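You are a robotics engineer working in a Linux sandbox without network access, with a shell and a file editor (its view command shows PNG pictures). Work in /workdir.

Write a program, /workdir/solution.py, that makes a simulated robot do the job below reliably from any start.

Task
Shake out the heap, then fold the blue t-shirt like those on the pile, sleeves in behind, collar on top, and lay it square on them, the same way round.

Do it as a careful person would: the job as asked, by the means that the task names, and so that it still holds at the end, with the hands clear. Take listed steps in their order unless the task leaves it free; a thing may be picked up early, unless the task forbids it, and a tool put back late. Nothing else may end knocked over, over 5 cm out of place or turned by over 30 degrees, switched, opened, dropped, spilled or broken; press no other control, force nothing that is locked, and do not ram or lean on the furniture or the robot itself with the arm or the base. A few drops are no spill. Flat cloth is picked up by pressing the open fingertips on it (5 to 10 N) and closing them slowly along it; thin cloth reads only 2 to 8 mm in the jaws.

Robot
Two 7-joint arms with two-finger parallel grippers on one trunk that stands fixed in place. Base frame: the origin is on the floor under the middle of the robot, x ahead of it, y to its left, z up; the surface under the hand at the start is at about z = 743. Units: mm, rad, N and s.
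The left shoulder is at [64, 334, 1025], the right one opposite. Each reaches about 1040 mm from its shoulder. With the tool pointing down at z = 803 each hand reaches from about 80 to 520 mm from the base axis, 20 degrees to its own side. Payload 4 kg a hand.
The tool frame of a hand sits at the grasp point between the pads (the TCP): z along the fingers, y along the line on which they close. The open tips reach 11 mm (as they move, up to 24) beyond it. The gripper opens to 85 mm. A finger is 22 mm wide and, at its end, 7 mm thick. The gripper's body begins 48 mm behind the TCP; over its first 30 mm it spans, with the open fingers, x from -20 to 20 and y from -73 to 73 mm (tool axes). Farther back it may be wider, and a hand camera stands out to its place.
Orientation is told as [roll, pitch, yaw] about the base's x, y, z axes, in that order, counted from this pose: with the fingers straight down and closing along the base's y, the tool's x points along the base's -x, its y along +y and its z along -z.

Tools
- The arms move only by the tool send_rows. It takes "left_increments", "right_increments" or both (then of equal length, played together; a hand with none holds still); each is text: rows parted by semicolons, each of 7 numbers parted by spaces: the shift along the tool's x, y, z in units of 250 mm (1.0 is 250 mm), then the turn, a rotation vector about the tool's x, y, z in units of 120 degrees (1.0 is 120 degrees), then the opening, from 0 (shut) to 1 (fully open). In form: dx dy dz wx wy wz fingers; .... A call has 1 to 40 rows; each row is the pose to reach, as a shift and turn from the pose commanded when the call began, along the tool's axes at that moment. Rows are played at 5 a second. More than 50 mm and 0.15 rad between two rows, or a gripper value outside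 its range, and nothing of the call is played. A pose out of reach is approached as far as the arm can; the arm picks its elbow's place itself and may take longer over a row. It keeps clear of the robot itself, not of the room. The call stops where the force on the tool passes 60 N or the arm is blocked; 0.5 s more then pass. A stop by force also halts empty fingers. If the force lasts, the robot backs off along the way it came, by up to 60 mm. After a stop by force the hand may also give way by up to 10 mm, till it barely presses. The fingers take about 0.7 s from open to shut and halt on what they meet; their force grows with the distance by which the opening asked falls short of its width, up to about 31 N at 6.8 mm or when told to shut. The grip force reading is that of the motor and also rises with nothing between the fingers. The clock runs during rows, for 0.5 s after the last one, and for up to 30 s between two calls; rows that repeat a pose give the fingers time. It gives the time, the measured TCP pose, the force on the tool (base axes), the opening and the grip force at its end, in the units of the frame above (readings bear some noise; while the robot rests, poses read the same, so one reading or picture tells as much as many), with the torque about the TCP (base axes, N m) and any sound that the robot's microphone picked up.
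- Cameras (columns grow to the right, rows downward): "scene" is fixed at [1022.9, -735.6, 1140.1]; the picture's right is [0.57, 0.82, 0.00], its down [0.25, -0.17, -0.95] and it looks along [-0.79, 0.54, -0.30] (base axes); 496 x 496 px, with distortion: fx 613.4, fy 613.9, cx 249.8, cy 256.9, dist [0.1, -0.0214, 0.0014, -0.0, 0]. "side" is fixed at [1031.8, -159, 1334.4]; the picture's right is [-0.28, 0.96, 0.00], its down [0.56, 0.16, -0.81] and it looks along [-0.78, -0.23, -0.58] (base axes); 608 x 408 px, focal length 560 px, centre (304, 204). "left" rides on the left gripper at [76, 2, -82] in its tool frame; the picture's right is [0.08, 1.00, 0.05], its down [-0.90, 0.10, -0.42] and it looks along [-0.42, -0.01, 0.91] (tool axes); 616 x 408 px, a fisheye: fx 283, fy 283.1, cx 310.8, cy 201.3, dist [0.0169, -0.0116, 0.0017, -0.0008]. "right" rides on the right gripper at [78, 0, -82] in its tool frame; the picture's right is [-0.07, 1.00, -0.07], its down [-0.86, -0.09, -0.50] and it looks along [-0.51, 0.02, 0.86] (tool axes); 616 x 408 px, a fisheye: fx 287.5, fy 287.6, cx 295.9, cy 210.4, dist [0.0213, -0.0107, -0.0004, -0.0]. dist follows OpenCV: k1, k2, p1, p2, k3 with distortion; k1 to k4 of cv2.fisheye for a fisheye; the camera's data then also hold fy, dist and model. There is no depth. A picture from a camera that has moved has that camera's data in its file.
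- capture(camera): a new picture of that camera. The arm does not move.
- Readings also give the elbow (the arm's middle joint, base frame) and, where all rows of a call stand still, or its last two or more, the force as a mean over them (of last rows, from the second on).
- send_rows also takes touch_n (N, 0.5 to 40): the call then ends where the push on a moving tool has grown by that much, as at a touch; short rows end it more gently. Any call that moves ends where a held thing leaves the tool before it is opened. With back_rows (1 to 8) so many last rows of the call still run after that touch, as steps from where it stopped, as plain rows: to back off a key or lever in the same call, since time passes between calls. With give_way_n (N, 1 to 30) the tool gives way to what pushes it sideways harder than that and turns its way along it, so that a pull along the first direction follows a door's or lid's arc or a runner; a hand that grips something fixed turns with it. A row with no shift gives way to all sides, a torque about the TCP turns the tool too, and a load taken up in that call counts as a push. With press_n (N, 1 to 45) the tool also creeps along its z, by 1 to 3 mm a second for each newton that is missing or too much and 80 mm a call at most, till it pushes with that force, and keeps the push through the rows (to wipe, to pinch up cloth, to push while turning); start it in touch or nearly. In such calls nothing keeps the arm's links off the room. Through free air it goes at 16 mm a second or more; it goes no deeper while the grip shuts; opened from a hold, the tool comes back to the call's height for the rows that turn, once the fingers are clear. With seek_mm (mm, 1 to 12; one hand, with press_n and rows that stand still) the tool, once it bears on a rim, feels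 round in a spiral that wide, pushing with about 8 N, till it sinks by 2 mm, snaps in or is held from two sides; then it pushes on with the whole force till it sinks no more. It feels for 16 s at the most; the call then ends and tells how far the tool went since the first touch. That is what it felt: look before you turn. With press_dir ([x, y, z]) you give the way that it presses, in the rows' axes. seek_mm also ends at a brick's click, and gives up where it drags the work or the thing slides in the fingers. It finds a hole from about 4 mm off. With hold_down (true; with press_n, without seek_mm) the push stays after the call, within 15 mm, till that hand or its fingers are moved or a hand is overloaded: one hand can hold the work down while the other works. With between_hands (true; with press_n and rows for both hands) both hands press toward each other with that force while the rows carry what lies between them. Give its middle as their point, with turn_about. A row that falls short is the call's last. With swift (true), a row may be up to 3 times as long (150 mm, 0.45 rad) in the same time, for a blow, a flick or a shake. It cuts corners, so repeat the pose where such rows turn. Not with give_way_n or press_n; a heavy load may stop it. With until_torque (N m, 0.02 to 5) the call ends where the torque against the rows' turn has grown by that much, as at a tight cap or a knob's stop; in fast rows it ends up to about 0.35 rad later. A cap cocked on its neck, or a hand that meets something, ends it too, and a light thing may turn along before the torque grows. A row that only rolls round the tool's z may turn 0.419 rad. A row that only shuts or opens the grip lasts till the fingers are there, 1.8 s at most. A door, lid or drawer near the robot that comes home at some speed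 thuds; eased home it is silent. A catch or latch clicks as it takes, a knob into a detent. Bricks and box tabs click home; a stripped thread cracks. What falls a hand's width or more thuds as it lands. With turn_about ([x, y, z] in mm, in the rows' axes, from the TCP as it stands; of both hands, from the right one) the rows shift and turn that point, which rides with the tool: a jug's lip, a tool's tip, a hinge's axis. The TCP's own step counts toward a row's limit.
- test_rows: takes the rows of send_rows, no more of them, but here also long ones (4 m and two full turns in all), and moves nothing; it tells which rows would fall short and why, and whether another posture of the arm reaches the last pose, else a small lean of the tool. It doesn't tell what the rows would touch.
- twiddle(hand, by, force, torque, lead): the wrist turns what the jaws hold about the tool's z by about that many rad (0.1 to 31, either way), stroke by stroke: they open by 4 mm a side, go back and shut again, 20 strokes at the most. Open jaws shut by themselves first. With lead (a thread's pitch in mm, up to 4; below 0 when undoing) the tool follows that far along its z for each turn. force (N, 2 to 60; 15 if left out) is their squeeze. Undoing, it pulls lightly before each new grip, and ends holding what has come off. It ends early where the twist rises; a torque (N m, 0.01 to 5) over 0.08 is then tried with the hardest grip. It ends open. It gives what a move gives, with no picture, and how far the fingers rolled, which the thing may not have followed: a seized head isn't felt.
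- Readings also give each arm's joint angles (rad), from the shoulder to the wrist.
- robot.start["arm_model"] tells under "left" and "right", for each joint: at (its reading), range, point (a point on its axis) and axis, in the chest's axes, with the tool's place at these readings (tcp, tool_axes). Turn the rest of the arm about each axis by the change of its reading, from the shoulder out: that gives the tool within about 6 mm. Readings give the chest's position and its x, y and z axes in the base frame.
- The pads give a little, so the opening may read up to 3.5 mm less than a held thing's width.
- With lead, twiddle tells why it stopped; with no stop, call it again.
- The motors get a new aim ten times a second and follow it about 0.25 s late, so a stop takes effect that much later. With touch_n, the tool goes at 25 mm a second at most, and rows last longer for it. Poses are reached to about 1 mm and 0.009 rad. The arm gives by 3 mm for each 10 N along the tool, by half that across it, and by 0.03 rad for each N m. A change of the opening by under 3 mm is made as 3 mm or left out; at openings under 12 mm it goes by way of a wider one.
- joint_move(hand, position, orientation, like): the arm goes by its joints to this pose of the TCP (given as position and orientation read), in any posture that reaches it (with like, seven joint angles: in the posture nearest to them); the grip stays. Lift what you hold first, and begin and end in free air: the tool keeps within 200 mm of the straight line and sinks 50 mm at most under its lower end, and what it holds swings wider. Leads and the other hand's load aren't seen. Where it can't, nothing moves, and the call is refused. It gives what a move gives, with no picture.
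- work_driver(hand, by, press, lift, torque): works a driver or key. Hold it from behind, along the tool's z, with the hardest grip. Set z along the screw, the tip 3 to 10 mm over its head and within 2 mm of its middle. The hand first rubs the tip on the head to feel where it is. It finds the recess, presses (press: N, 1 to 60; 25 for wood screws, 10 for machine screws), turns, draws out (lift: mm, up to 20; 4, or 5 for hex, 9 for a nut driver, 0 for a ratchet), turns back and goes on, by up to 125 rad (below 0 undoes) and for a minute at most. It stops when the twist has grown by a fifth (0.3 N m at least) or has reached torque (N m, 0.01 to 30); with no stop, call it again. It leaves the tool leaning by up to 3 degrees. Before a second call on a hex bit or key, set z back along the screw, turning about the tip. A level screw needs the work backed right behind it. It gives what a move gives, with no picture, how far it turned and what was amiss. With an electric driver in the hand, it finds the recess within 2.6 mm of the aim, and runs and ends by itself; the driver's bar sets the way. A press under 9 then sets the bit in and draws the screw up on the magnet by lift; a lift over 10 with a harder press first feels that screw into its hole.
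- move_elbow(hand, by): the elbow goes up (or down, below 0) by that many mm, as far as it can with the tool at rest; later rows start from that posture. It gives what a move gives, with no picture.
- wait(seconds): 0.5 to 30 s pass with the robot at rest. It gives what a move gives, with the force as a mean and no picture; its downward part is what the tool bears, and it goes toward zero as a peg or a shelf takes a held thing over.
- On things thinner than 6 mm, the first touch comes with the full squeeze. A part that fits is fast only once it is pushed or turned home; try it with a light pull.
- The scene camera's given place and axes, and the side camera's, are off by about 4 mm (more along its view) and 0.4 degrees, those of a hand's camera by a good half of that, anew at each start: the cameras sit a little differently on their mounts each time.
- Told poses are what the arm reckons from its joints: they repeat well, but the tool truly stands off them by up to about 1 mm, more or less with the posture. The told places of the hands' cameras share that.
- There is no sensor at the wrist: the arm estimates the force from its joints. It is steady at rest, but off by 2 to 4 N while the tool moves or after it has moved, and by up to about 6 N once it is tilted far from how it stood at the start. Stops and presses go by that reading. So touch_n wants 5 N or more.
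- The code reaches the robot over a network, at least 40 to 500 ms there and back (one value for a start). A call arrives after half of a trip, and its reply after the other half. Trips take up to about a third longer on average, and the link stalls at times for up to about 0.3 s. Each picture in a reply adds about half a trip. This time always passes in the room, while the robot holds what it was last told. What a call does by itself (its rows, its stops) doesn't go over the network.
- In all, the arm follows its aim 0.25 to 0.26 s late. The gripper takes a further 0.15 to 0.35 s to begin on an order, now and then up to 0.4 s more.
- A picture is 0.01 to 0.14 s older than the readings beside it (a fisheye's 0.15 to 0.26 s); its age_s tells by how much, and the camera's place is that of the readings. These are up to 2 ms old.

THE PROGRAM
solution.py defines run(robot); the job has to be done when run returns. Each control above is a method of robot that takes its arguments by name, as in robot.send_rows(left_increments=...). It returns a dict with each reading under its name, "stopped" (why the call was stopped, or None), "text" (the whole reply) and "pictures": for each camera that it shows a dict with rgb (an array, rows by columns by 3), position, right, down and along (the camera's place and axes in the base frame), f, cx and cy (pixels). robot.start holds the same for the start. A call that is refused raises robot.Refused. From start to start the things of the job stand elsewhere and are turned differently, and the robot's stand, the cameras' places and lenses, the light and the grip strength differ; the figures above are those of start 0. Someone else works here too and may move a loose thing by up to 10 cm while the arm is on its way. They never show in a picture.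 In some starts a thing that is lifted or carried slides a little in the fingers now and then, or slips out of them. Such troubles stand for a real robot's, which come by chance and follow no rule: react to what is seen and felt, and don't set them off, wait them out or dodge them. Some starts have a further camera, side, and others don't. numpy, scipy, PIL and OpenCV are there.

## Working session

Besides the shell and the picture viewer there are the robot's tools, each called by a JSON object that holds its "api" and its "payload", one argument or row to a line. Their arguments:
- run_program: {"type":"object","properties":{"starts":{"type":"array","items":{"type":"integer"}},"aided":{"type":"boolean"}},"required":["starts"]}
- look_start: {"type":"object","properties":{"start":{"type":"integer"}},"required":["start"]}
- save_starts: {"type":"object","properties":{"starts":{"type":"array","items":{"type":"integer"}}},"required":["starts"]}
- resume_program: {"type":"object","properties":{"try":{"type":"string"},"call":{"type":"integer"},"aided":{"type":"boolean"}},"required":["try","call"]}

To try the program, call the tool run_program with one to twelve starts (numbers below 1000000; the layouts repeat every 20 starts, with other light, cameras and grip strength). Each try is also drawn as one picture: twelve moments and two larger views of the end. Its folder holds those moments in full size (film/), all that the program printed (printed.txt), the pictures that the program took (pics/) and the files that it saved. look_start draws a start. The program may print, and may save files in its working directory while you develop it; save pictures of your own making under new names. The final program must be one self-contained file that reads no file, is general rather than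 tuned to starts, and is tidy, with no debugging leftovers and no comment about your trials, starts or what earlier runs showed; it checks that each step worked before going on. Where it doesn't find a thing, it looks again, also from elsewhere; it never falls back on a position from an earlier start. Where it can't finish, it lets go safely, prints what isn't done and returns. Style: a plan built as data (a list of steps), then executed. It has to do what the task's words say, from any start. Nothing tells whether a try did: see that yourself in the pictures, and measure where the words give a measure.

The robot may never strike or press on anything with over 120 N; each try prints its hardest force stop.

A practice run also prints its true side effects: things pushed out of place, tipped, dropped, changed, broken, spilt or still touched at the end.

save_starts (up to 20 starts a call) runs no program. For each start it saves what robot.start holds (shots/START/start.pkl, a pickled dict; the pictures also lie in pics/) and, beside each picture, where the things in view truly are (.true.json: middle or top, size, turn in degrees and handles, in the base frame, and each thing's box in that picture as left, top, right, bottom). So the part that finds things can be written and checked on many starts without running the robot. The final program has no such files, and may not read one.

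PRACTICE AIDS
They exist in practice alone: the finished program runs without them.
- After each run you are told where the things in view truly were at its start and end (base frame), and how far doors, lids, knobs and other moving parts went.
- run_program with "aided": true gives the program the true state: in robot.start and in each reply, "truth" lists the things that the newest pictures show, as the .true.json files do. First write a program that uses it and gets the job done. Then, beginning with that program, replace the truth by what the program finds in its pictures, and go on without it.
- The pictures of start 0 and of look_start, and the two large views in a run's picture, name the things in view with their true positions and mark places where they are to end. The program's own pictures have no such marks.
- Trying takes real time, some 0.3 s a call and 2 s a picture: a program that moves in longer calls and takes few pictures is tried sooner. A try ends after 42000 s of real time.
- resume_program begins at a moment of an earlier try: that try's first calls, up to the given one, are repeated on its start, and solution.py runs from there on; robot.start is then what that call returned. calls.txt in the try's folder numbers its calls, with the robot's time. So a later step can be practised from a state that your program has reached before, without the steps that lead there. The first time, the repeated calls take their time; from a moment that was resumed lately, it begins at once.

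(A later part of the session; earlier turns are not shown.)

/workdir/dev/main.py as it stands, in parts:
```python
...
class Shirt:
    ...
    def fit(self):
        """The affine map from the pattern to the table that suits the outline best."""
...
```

View /workdir/dev/o.png

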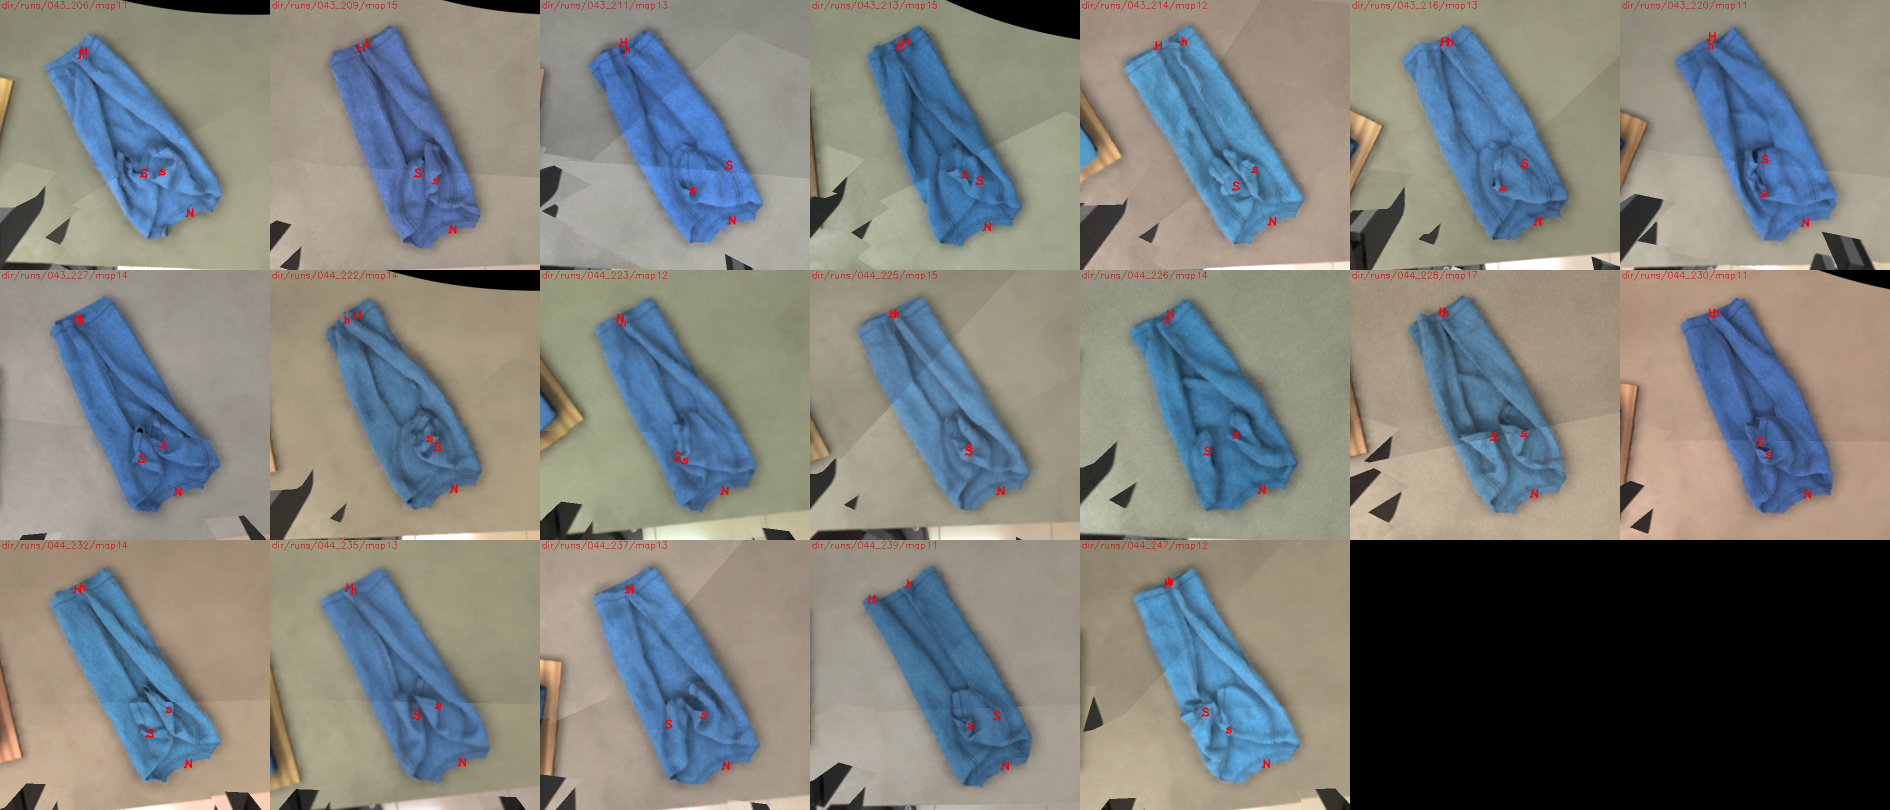

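```bash
cd /workdir; cat > dev/q.py <<'EOF'
import glob,re,sys,numpy as np
num=lambda l:[float(x) for x in re.findall(r'-?\d+\.?\d*',l)]
R=[]
for f in sorted(sum((glob.glob(f'/workdir/runs/{p}*/log.txt') for p in sys.argv[1:]),[])):
    L=open(f).read().split('\n'); fits=[]
    for i,l in enumerate(L):
        if l.startswith('fit'): fits.append(num(l)); sl=[]; prof={}
        if l.startswith('sleeve'): sl.append(int(num(l)[1]))
        if l.startswith('side'): n=num(l); prof[n[0]]=np.array(n[1:]).astype(int)
        if l.startswith('packet') and prof:
            pk=num(l); fit=fits[-1]
            oh=[j for j,x in enumerate(L) if j>i and x.startswith('motif')]
            o=num([x for x in L[oh[0]:] if x.startswith('overhang')][0]) if oh else [99]*4
            if len(o)==6: o=[o[0],o[2],o[1],o[3]]
            R.append((fit[1],f"{f.split('/')[3].replace('_start',':')} m{fit[1]:.1f} (prev {fits[-2][1]:4.1f}) a{fit[2]:.2f} as{fit[4]:3.0f} hw{fit[5]:.0f},{fit[6]:.0f} over{sl} R{prof[-1][5:].tolist()} L{prof[1][5:].tolist()} W{pk[3]:.0f} L{pk[4]:.0f} sq{pk[5]:.2f} oh {o[0]:.0f},{o[2]:.0f}")); prof={}
for r in sorted(R): print(r[1])
EOF
python3 dev/q.py 040 041 043 044
```

```text
041:202 m3.0 (prev  3.3) a0.97 as  8 hw156,149 over[128, 147] R[91, 95, 98, 99, 98] L[81, 81, 84, 87, 85] W176 L220 sq0.92 oh 4,2
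043:214 m3.0 (prev  4.9) a0.96 as  4 hw152,152 over[117, 118] R[82, 85, 86, 87, 88] L[85, 92, 93, 97, 100] W184 L215 sq0.93 oh 7,9
043:211 m3.0 (prev  3.0) a1.00 as  1 hw156,156 over[155, 150] R[92, 93, 95, 96, 93] L[90, 88, 87, 88, 84] W183 L226 sq0.90 oh 10,14
040:182 m3.1 (prev  3.5) a0.98 as  2 hw155,157 over[150, 144] R[87, 84, 83, 83, 83] L[98, 99, 99, 97, 95] W185 L218 sq0.92 oh 21,4
043:216 m3.1 (prev  3.2) a0.97 as  3 hw155,153 over[149, 143] R[88, 90, 91, 92, 89] L[97, 95, 94, 92, 91] W189 L217 sq0.88 oh 25,12
041:201 m3.2 (prev  3.5) a0.97 as  7 hw152,153 over[123, 132] R[79, 83, 84, 86, 82] L[94, 97, 101, 104, 99] W192 L212 sq0.90 oh 99,99
041:189 m3.3 (prev  3.9) a0.99 as  9 hw155,152 over[126, 127] R[92, 89, 89, 90, 87] L[91, 93, 94, 94, 91] W192 L215 sq0.90 oh 37,23
040:173 m3.5 (prev  4.7) a1.00 as -1 hw157,155 over[156, 147] R[85, 84, 84, 85, 84] L[98, 105, 110, 111, 112] W186 L216 sq0.94 oh 18,4
041:204 m3.5 (prev  4.1) a0.97 as -6 hw154,148 over[134, 151] R[88, 92, 96, 100, 93] L[84, 87, 89, 88, 87] W179 L216 sq0.92 oh 1,11
040:179 m3.6 (prev  9.1) a0.95 as  5 hw155,152 over[111, 142] R[81, 80, 82, 85, 85] L[85, 89, 93, 94, 91] W175 L211 sq0.92 oh 2,2
041:205 m3.7 (prev  3.7) a0.97 as  4 hw155,155 over[118, 127] R[81, 81, 82, 84, 83] L[88, 87, 89, 91, 86] W178 L214 sq0.94 oh 9,6
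044:239 m3.7 (prev 10.1) a0.95 as  5 hw154,148 over[142, 144] R[81, 80, 81, 82, 83] L[86, 86, 89, 90, 89] W170 L205 sq0.94 oh 10,2
043:213 m3.7 (prev 10.7) a0.99 as  9 hw156,153 over[147, 115] R[84, 85, 85, 92, 95] L[83, 83, 85, 91, 88] W184 L223 sq0.88 oh 20,2
044:230 m3.7 (prev  3.7) a0.95 as  8 hw151,149 over[90, 148] R[87, 88, 86, 95, 97] L[89, 87, 85, 84, 78] W178 L214 sq0.90 oh 2,8
040:177 m3.8 (prev  3.9) a0.96 as  2 hw157,154 over[133, 133] R[88, 89, 89, 87, 84] L[103, 103, 101, 99, 96] W191 L222 sq0.89 oh 42,3
040:175 m3.8 (prev  4.4) a0.94 as  1 hw155,151 over[146, 119] R[91, 92, 94, 94, 94] L[92, 97, 101, 102, 100] W184 L224 sq0.88 oh 99,99
040:172 m3.9 (prev  8.3) a0.96 as  6 hw156,150 over[123, 106] R[84, 83, 85, 86, 86] L[86, 90, 98, 104, 102] W180 L210 sq0.93 oh 12,5
044:232 m3.9 (prev  5.0) a0.96 as  1 hw156,156 over[109, 112] R[83, 84, 86, 90, 90] L[72, 75, 78, 84, 86] W174 L217 sq0.92 oh 8,5
040:186 m4.0 (prev  4.3) a0.94 as  6 hw152,147 over[109, 122] R[97, 95, 95, 93, 92] L[88, 90, 93, 94, 90] W191 L222 sq0.90 oh 4,30
041:190 m4.0 (prev  4.7) a0.96 as -2 hw151,154 over[84, 142] R[90, 91, 92, 92, 91] L[88, 89, 90, 91, 90] W191 L221 sq0.89 oh 7,11
040:174 m4.0 (prev  4.5) a0.98 as  9 hw153,150 over[124, 110] R[86, 86, 88, 91, 97] L[79, 86, 89, 93, 90] W184 L222 sq0.91 oh 3,16
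044:247 m4.1 (prev  5.0) a0.93 as -1 hw153,152 over[96, 50, 146] R[95, 103, 104, 109, 105] L[67, 76, 81, 81, 79] W189 L210 sq0.91 oh 4,24
043:220 m4.1 (prev  3.5) a0.96 as -5 hw155,150 over[93, 151] R[82, 86, 89, 91, 90] L[92, 91, 90, 88, 86] W191 L227 sq0.89 oh 5,2
044:223 m4.2 (prev  5.9) a0.95 as  8 hw157,147 over[97, 147] R[79, 79, 77, 81, 85] L[87, 90, 93, 91, 91] W174 L208 sq0.92 oh 2,6
043:227 m4.3 (prev  5.9) a0.95 as  8 hw153,149 over[110, 116] R[85, 86, 89, 93, 96] L[82, 88, 96, 104, 105] W194 L223 sq0.90 oh 36,3
041:197 m4.3 (prev  4.7) a0.95 as  4 hw149,153 over[93, 149] R[86, 87, 92, 96, 96] L[92, 90, 89, 87, 84] W178 L219 sq0.94 oh 6,3
040:178 m4.3 (prev  5.1) a0.94 as 10 hw157,148 over[125, 102] R[89, 87, 86, 85, 82] L[100, 101, 101, 100, 94] W192 L216 sq0.90 oh 99,99
041:198 m4.4 (prev  4.7) a0.93 as  2 hw152,151 over[117, 129] R[84, 86, 89, 89, 87] L[85, 89, 92, 93, 91] W187 L218 sq0.89 oh 16,11
041:203 m4.4 (prev  5.3) a0.93 as  5 hw154,146 over[136, 127, 118] R[86, 87, 88, 89, 88] L[86, 91, 93, 92, 89] W189 L210 sq0.90 oh 12,2
040:180 m4.4 (prev  5.3) a0.93 as -5 hw154,152 over[133, 113] R[81, 81, 82, 86, 89] L[87, 88, 90, 89, 89] W175 L211 sq0.91 oh 3,5
044:237 m4.4 (prev  4.6) a0.94 as 12 hw154,150 over[91, 121] R[90, 93, 97, 104, 105] L[96, 96, 96, 95, 91] W198 L219 sq0.91 oh 34,5
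041:195 m4.5 (prev  2.8) a0.96 as -2 hw156,150 over[115, 137] R[84, 88, 89, 92, 88] L[93, 91, 91, 88, 82] W188 L218 sq0.89 oh 4,13
044:226 m4.5 (prev  4.4) a0.92 as -2 hw153,156 over[70, 91] R[94, 101, 104, 110, 111] L[100, 100, 102, 102, 100] W212 L218 sq0.89 oh 28,26
043:209 m4.5 (prev  4.5) a0.93 as 11 hw149,149 over[106, 118] R[89, 89, 92, 94, 90] L[83, 82, 81, 80, 73] W182 L231 sq0.90 oh 4,31
040:176 m4.5 (prev  8.4) a0.93 as 12 hw156,147 over[78, 33, 114] R[94, 94, 92, 90, 73] L[96, 96, 95, 92, 84] W199 L208 sq0.91 oh 19,10
043:206 m4.6 (prev  4.8) a0.93 as -0 hw153,150 over[116, 138] R[93, 95, 97, 101, 99] L[84, 89, 92, 94, 95] W206 L221 sq0.88 oh 3,33
044:228 m4.7 (prev  4.5) a0.94 as  9 hw156,150 over[92, 106] R[88, 90, 90, 91, 87] L[92, 93, 95, 95, 88] W191 L222 sq0.90 oh 5,13
044:225 m4.8 (prev  5.5) a0.95 as  6 hw156,154 over[122, 136] R[92, 89, 89, 91, 86] L[76, 74, 76, 81, 80] W186 L217 sq0.88 oh 99,99
041:188 m5.0 (prev  5.0) a0.93 as  1 hw146,151 over[82, 135] R[84, 86, 87, 86, 88] L[82, 83, 84, 93, 93] W176 L224 sq0.91 oh 22,28
040:187 m5.0 (prev  6.9) a0.92 as 12 hw151,140 over[127, 82] R[88, 87, 86, 90, 91] L[89, 90, 95, 99, 97] W194 L210 sq0.91 oh 24,4
044:235 m5.0 (prev  7.3) a0.92 as  4 hw155,152 over[81, 116] R[87, 90, 93, 98, 96] L[77, 78, 79, 83, 83] W188 L213 sq0.89 oh 18,14
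044:222 m5.0 (prev  9.3) a0.95 as 10 hw153,147 over[132, 124] R[78, 82, 82, 85, 80] L[91, 95, 96, 96, 92] W183 L196 sq0.90 oh 13,3
041:207 m5.1 (prev  5.9) a0.97 as  8 hw157,142 over[154, 130] R[88, 89, 91, 92, 89] L[87, 89, 92, 97, 93] W182 L228 sq0.90 oh 26,4
```

```bash
cd /workdir && wc -l dev/main.py && sed -n 1,420p dev/main.py
```

```text
1205 dev/main.py
"""Shakes out a t-shirt, folds it like those on the pile and lays it square on them.

The heap is shaken and spread until its outline is that of a shirt lying on its front.
The sleeves are folded onto its back and the hem up to the collar; held by that fold, it is turned over
onto the pile. Each step is checked in a picture, and one that went wrong leads back to an earlier one.
Lengths are in mm and angles in rad, in the base frame.
"""
from collections import namedtuple
from itertools import permutations, takewhile
import pickle, time  # DEV

import cv2
import numpy as np
from scipy import ndimage
from scipy.spatial import cKDTree
from scipy.spatial.transform import Rotation as Rot
np.set_printoptions(precision=1, suppress=True, linewidth=200)  # DEV
T0 = time.time()  # DEV
def note(*a):  # DEV
    with open('log.txt', 'a') as f: print(*[f'{v:.2f}' if isinstance(v, float) else v for v in a], file=f)  # DEV

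# The robot.
HANDS = ('left', 'right')
UP = np.array([0.0, 0.0, 1.0])
DOWN = np.diag([-1.0, 1.0, -1.0])
UPPER_ARM, FOREARM, WRIST = 420.8, 314.4, 309.5
OPEN = 85.0
THINNEST = 0.3          # shut jaws read more than this when they hold cloth,
FIRM = 1.1              # more than this when they hold enough of it to lift the shirt,
ALL_LAYERS = 5.7        # and more than this when they hold every layer of the folded shirt
NEAREST_X = 355.0       # the left hand stays this far ahead, clear of the right arm,
LIFTING_X = 490.0       # and goes out this far as it rises
SPLAY = 0.55            # the left hand leans away by this much where the hands work close together,
NARROW = (49, -67)      # and at the closest they stand this far to the left of the cloth's middle
TAUT = 1.8              # the pull, in N, of cloth stretched between the hands
PRESS = {'left': 4.5, 'right': 1.8}     # fingertips are aimed this far into the table for a pinch,
SKIM = PRESS['right'] + 7               # and this much higher to pass over the shirt where it lies flat
# Sections of a hand: distance behind the TCP, half depth, half width when shut, share of the opening.
HAND_SECTIONS = ((-15, 12, 10, 0.5), (20, 14, 22, 0.5), (50, 22, 35, 0.5), (85, 40, 66, 0),
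                 (120, 46, 48, 0), (160, 48, 48, 0), (200, 48, 48, 0))

# The table, and the grid onto which pictures are mapped.
NOMINAL_TABLE = 743.0
BOARD_RIM = 33.0
CELL = 2.0
MAP_X, MAP_Y = np.meshgrid(np.arange(1150, 150, -CELL), np.arange(350, -1250, -CELL), indexing='ij')
MAP = np.stack([MAP_X, MAP_Y], -1)
WORK_AREA = (MAP_X > 380) & (MAP_X < 1000) & (MAP_Y < 100) & (MAP_Y > -1100)
SEARCH_SPOTS = ((450, -750), (450, -430), (550, -150), (550, 50), (750, -350), (750, -700))

# The shirt: u runs to the right of its middle as seen from the front, v up from the hem.
HEM, CUFF, SEAM, SHOULDER, NECK, MOTIF = (150, 0), (247, 325), (138, 393), (122, 399), (0, 424), (0, 310)
HALF = np.array([HEM, (154, 255), (198, 240), CUFF, SEAM, (66, 420), (55, 435), (25, 424)], float)
PATTERN = np.vstack([HALF, HALF[::-1] * (-1, 1)])
SLEEVE_GRIP = 316       # the v at which a sleeve is taken to be folded in
TAPER = 13.0            # the hem is folded in by this much more, so that its flaps stay shut when it hangs
FACING = 0.5            # cloth is laid out along this heading, so the left hand reaches both its ends


def mirror(point):
    return -point[0], point[1]


# Where the left and the right hand may take a shirt whose outline misses the pattern by no more than misfit.
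# The first hold lays it on its front with the collar near; the others bring an earlier one into reach.
# A hold that was used before is used again only on a better fit.
Hold = namedtuple('Hold', 'left right misfit', defaults=[16.3])
BY_SHOULDERS, BY_HEM = Hold(mirror(SHOULDER), SHOULDER, 9.0), Hold(mirror(HEM), HEM)
HOLDS = (BY_SHOULDERS, BY_HEM, Hold(mirror(SHOULDER), SHOULDER), Hold(HEM, CUFF), Hold(CUFF, HEM),
         Hold(mirror(CUFF), mirror(HEM)), Hold(SHOULDER, mirror(SHOULDER), 10.0), Hold(HEM, mirror(HEM)),
         Hold(SHOULDER, mirror(SHOULDER)), Hold(mirror(HEM), mirror(CUFF)))


class Setback(Exception):
    """A step did not come out as meant."""


class Slip(Setback):
    """The fingers hold no cloth."""


class Blocked(Setback):
    """The arms did not get to the end of a move."""


# ---------------------------------------------------------------- geometry

def unit(v):
    return np.asarray(v, float) / (np.linalg.norm(v) + 1e-12)


def heading(a):
    return np.array([np.cos(a), np.sin(a)])


def angle(v):
    return float(np.arctan2(v[1], v[0]))


def wrap(a, period=2 * np.pi):
    return (a + period / 2) % period - period / 2


def across(v):
    return np.array([-v[1], v[0]])


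def at(xy, z):
    return np.array([xy[0], xy[1], z], float)


def distance(a, b):
    return np.linalg.norm(np.subtract(a, b), axis=-1)


def resample(polygon, step):
    ring = np.vstack([polygon, polygon[:1]])
    s = np.r_[0, np.cumsum(distance(ring[1:], ring[:-1]))]
    return np.column_stack([np.interp(np.arange(0, s[-1], step), s, c) for c in ring.T])


class Frame:
    """Axes on the table: v along the direction, u to the left of it."""

    def __init__(self, origin, direction):
        self.origin, self.direction = np.asarray(origin, float), direction
        self.ahead = heading(direction)
        self.left = across(self.ahead)

    def place(self, u, v):
        return self.origin + self.left * u + self.ahead * v

    def local(self, xy):
        return (xy - self.origin) @ self.left, (xy - self.origin) @ self.ahead


class Box(Frame):
    """The smallest rectangle round some points, with its v axis nearest to a given direction."""

    def __init__(self, points, direction):
        centre, _, degrees = cv2.minAreaRect(points.astype('f4'))
        super().__init__(centre, wrap(direction + wrap(np.radians(degrees) - direction, np.pi / 2)))
        self.points = points
        self.width, self.length = (np.ptp(c) for c in self.local(points))

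    def beyond(self, xy):
        u, v = self.local(xy)
        return np.maximum(abs(u) - self.width / 2, abs(v) - self.length / 2)


# ---------------------------------------------------------------- arms

class Pose(namedtuple('Pose', 'p lean turn gap')):
    """The TCP, the way the fingers lean from straight down, the heading of the tool's x, the opening."""

    @property
    def axes(self):
        swing = Rot.from_rotvec([self.lean[1], -self.lean[0], 0])
        return (swing * Rot.from_euler('z', self.turn + np.pi)).as_matrix() @ DOWN

    @property
    def tips(self):
        """The middle between the fingertips, at the height of their lowest corner."""
        axes = self.axes
        out = 24 - 57 * (1 - np.sqrt(1 - ((self.gap / 2 - 6) / 57) ** 2))
        return self.p + axes[:, 2] * out - UP * (11 * abs(axes[2, 0]) + (self.gap / 2 + 7) * abs(axes[2, 1]))

    def shifted(self, by):
        return self._replace(p=self.p + by)

    def opened(self, gap):
        """Another opening, with the fingertips staying where they are."""
        other = self._replace(gap=gap)
        return other.shifted(self.tips - other.tips)


class Arms:
    """Moves both hands through absolute poses."""

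    def __init__(self, robot):
        self.robot = robot
        self.reading = start = robot.start
        self.shoulder, self.pose = {}, {}
        self.gripping = ()
        for hand in HANDS:
            self.shoulder[hand] = np.add(start['chest position'], start['arm_model'][hand]['point'][1])
            wound = start[hand + '_joint angles'][6] * (1 if hand == 'right' else -1)
            turn = self.bearing(hand, np.array(start[hand + '_position'])) + wound
            self.pose[hand] = Pose(None, None, turn, min(start[hand + '_gripper_width'], OPEN))
            self.sync(hand)

    def sync(self, hand):
        axes = Rot.from_euler('xyz', self.reading[hand + '_orientation']).as_matrix() @ DOWN
        lean = unit(axes[:2, 2]) * np.arccos(np.clip(-axes[2, 2], -1, 1))
        turn = angle(Rot.from_rotvec([-lean[1], lean[0], 0]).apply(axes[:, 0]))
        old = self.pose[hand]
        self.pose[hand] = Pose(np.array(self.reading[hand + '_position']), lean, old.turn + wrap(turn - old.turn), old.gap)

    def holds(self, hand):
        return self.pose[hand].gap == 0 and self.reading[hand + '_gripper_width'] > THINNEST

    def bearing(self, hand, point):
        return angle(point[:2] - self.shoulder[hand][:2])

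    def reaches(self, hand, pose):
        """Whether the wrist is in range and, with the elbow up, not bent too far."""
        fingers = pose.axes[:, 2]
        wrist = pose.p - WRIST * fingers - self.shoulder[hand]
        far = np.linalg.norm(wrist)
        if not 270 < far < 718:
            return False
        slant = np.arccos((FOREARM ** 2 + far ** 2 - UPPER_ARM ** 2) / (2 * FOREARM * far))
        out = wrist / far
        return np.arccos((out * np.cos(slant) - unit(UP - out * out[2]) * np.sin(slant)) @ fingers) < 1.9

    def reach(self, hand, tips, turn=None, lean=(0.0, 0.0), gap=0.0):
        """The pose with the fingertips there, leaning out or in as little as the arm allows."""
        bearing = self.bearing(hand, tips)
        turn = bearing if turn is None else np.clip(turn, bearing - 2.3, bearing + 2.3)
        for more in sorted(np.arange(-20, 95) * 0.02, key=abs):
            pose = Pose(np.zeros(3), lean + heading(bearing) * more, turn, gap)
            pose = pose.shifted(tips - pose.tips)
            if self.reaches(hand, pose):
                return pose
        note('unreachable', hand, tips)  # DEV
        raise Setback('a place is out of reach')

    def rows(self, paths):
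        texts = {}
        for hand, path in paths.items():
            back = self.pose[hand].axes.T
            rows = [(*(back @ (q.p - self.pose[hand].p) / 250),
                     *(Rot.from_matrix(back @ q.axes).as_rotvec() / np.radians(120)), q.gap / OPEN) for q in path]
            texts[hand + '_increments'] = '; '.join(' '.join(f'{v:.5f}' for v in row) for row in rows)
        return texts

    def route(self, way, step):
        """Rows through a list of stations, each of which gives a pose for the same hands."""
        paths = {hand: [self.pose[hand]] for hand in way[0]}
        for station in way:
            legs = [(path, path[-1], station[hand]) for hand, path in paths.items()]
            count = int(np.ceil(max(max(distance(a.p, b.p) / step, 1,
                                        np.hypot(distance(a.lean, b.lean) * 1.2, b.turn - a.turn) / 0.12)
                                    for _, a, b in legs)))
            for path, a, b in legs:
                path += [Pose(*(x + (y - x) * (i + 1) / count for x, y in zip(a, b))) for i in range(count)]
        return {hand: path[1:] for hand, path in paths.items()}

    def play(self, paths, **options):
        for first in range(0, max(map(len, paths.values())), 40):
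            part = {hand: path[first:first + 40] for hand, path in paths.items()}
            self.reading = self.robot.send_rows(**self.rows(part), **options)
            self.pose.update({hand: path[-1] for hand, path in part.items()})
            stopped = self.reading['stopped']
            short = max(distance(self.reading[hand + '_position'], self.pose[hand].p) for hand in part) > 20
            r = self.reading  # DEV
            note(f"  {r['clock']:.0f} R{time.time()-T0:.0f}", *[f"{h[0]}{np.round(self.pose[h].tips).astype(int).tolist()} e{distance(r[h+'_position'], self.pose[h].p):.0f} F{r[h+'_force'][2]} w{r[h+'_gripper_width']} J{r[h+'_joint angles'][2]:.1f},{r[h+'_joint angles'][5]:.1f},{r[h+'_joint angles'][6]:.1f}" for h in part], ' '.join(l for l in r['text'].split('\n') if ': [' not in l or 'joint' in l)[:600] if short and 'touch_n' not in options else (stopped or '')[:90])  # DEV
            if stopped or short:
                for hand in part:
                    self.sync(hand)
            if not all(self.holds(hand) for hand in self.gripping):
                raise Slip('the shirt is not in the fingers')
            if stopped and 'touch_n' in options:
                return True
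            if stopped and 'left the tool' not in stopped:
                raise Setback('a move was stopped')
            if stopped or short:
                raise Blocked('a move fell short')
        return False

    def move(self, *way, step=44.0, rest=0, **options):
        """Goes through the stations and tells whether a touch ended the move."""
        paths = self.route(way + way[-1:] * rest, step)
        for _ in range(2):
            try:
                return self.play(paths, **options)
            except Blocked:
                if not self.reading['stopped']:
                    self.raise_elbows()
                done = min(np.argmin([distance(q.p, self.pose[hand].p) for q in path]) for hand, path in paths.items())
                paths = self.route([dict(zip(paths, row)) for row in zip(*paths.values())][done:], step)
        return self.play(paths, **options)

    def raise_elbows(self):
        """Keeps the elbows, which drift sideways, out of the other arm's way."""
        for hand in HANDS[::-1]:
            self.reading = self.robot.move_elbow(hand=hand, by=200)
        note('  elbows', *[self.reading[h + '_joint angles'][2] for h in HANDS], self.reading['stopped'])  # DEV

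    def untwist(self, hand):
        """Brings an arm whose wrist or shoulder has flipped over back into its usual posture."""
        joints, pose = self.reading[hand + '_joint angles'], self.pose[hand]
        if joints[5] > 0 and abs(joints[2]) < 1.2:
            return
        goal = {name: self.reading[f'{hand}_{name}'] for name in ('position', 'orientation')}
        usual = [-self.bearing(hand, pose.p), 0.2, 0.0, 1.6, 0.0, 1.3, 0.0]
        for elsewhere in ((0, 0, 100), (150, 0, 100), (0, 0, 0)):
            try:
                self.reading = self.robot.joint_move(hand=hand, like=usual, **goal)
                note('untwist', hand, elsewhere, self.reading[hand + '_joint angles'], self.reading['stopped'])  # DEV
                self.sync(hand)
                return
            except self.robot.Refused:
                self.move({hand: pose.shifted(elsewhere)})

    def can_move(self, *way):
        paths = {hand: [station[hand] for station in way] for hand in way[0]}
        try:
            text = self.robot.test_rows(**self.rows(paths))['text']
        except self.robot.Refused as refusal:
            text = str(refusal)
        if 'every row is in reach' not in text: note('cannot', text[:300])  # DEV
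        return 'every row is in reach' in text

    def pinch(self, poses, toward=(0, 0), least=FIRM):
        """Sets the open fingertips on the cloth and shuts them along it, toward one finger if asked."""
        if len(poses) > 1:
            self.move(raised(poses, 70))
            self.raise_elbows()
        self.move(raised(poses, 70), raised(poses, 35), rest=2)
        paths = {}
        for hand, pose in poses.items():
            self.sync(hand)
            paths[hand] = [pose.shifted(UP * height) for height in (14, 4, 0)]
            for i, gap in enumerate([*np.linspace(pose.gap, 0, 7)[1:], 0]):
                # The slight twist keeps a row from waiting for the fingers.
                twisted = pose.opened(gap)._replace(turn=pose.turn + 0.008 * (1 - i % 2))
                paths[hand].append(twisted.shifted(at(toward, 0) * (pose.gap - gap) / 2))
        self.play(paths)
        if not all(self.reading[hand + '_gripper_width'] > least for hand in poses):
            self.play({hand: path[:1:-1] for hand, path in paths.items()})
            self.move(raised(poses, 70))
            raise Slip('the fingers missed the cloth')
        self.gripping = tuple(poses)

    def release(self, *way, **options):
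        self.gripping = ()
        self.move(*way, **options)

    def let_go(self, hand):
        opened = self.pose[hand].opened(45)
        clear = opened.tips + UP * 100
        if hand == 'left':
            clear[:2] = max(clear[0], LIFTING_X), clear[1] + 60
        self.release({hand: opened}, {hand: self.reach(hand, clear, opened.turn, opened.lean, opened.gap)})


def raised(poses, height):
    return {hand: pose.shifted(UP * height) for hand, pose in poses.items()}


class Pair:
    """Both hands as one bar, which faces at right angles to the line between them."""

    def __init__(self, arms, splay=0.0):
        self.arms, self.splay = arms, {'left': splay, 'right': 0.0}
        left, right = (arms.pose[hand].tips[:2] for hand in HANDS)
        self.centre, self.width, self.facing = (left + right) / 2, distance(left, right), facing_of(left, right)
        self.turn = {hand: arms.pose[hand].turn - self.facing for hand in HANDS}

    def at(self, centre, z, facing, gap=0.0):
        bar = Frame(centre, facing)
        return {hand: self.arms.reach(hand, at(bar.place(side * self.width / 2, 0), z), facing + self.turn[hand],
                                      -bar.left * self.splay[hand], gap)
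                for hand, side in zip(HANDS, (1, -1))}


def facing_of(left, right):
    return wrap(angle(left - right) - np.pi / 2)


# ---------------------------------------------------------------- pictures

def to_cell(xy):
    return tuple(np.clip(np.round((MAP[0, 0, i] - xy[..., i]) / CELL).astype(int), 0, MAP.shape[i] - 1) for i in (0, 1))


def contour(mask):
    ring = max(cv2.findContours(mask.astype('u1'), cv2.RETR_EXTERNAL, cv2.CHAIN_APPROX_NONE)[0], key=len)[:, 0]
    return ndimage.gaussian_filter1d(MAP[ring[:, 1], ring[:, 0]], 1.0, axis=0, mode='wrap')


def area(mask):
    return mask.sum() * CELL ** 2


def patches(mask, least):
    """The connected parts of a mask with at least that area, the largest first."""
    labels, _ = ndimage.label(mask)
    sizes = np.bincount(labels.ravel())[1:] * CELL ** 2
    return [labels == i + 1 for i in np.argsort(-sizes) if sizes[i] >= least]


def is_blue(colour):
    return ndimage.binary_opening(colour[..., 2] > 1.73 * colour[..., 0])


def is_motif(colour):
    return ndimage.binary_opening(colour[..., 0] > 1.6 * colour[..., 2])


class Picture:
    """A picture of the right hand's camera."""

    def __init__(self, arms):
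        reply = arms.robot.capture(camera='right')
        self.camera, self.tool = reply['pictures']['right'], arms.pose['right']
        self.eye = np.array(self.camera['position'])
        self.truth = reply.get('truth')  # DEV

    def flatten(self, z, pile=None):
        """Its colours on the grid at that height, as shares of the table's, and how steeply each cell is seen."""
        camera = self.camera
        rays = np.dstack([MAP, np.full(MAP_X.shape, z)]) - self.eye
        x, y, depth = (rays @ camera[name] for name in ('right', 'down', 'along'))
        off = np.hypot(x, y) + 1e-9
        theta = np.arctan2(off, depth)
        scale = theta * np.polyval([*camera['dist'][::-1], 1], theta ** 2) / off
        column, row = camera['f'] * x * scale + camera['cx'], camera['fy'] * y * scale + camera['cy']
        rows, columns = camera['rgb'].shape[:2]
```

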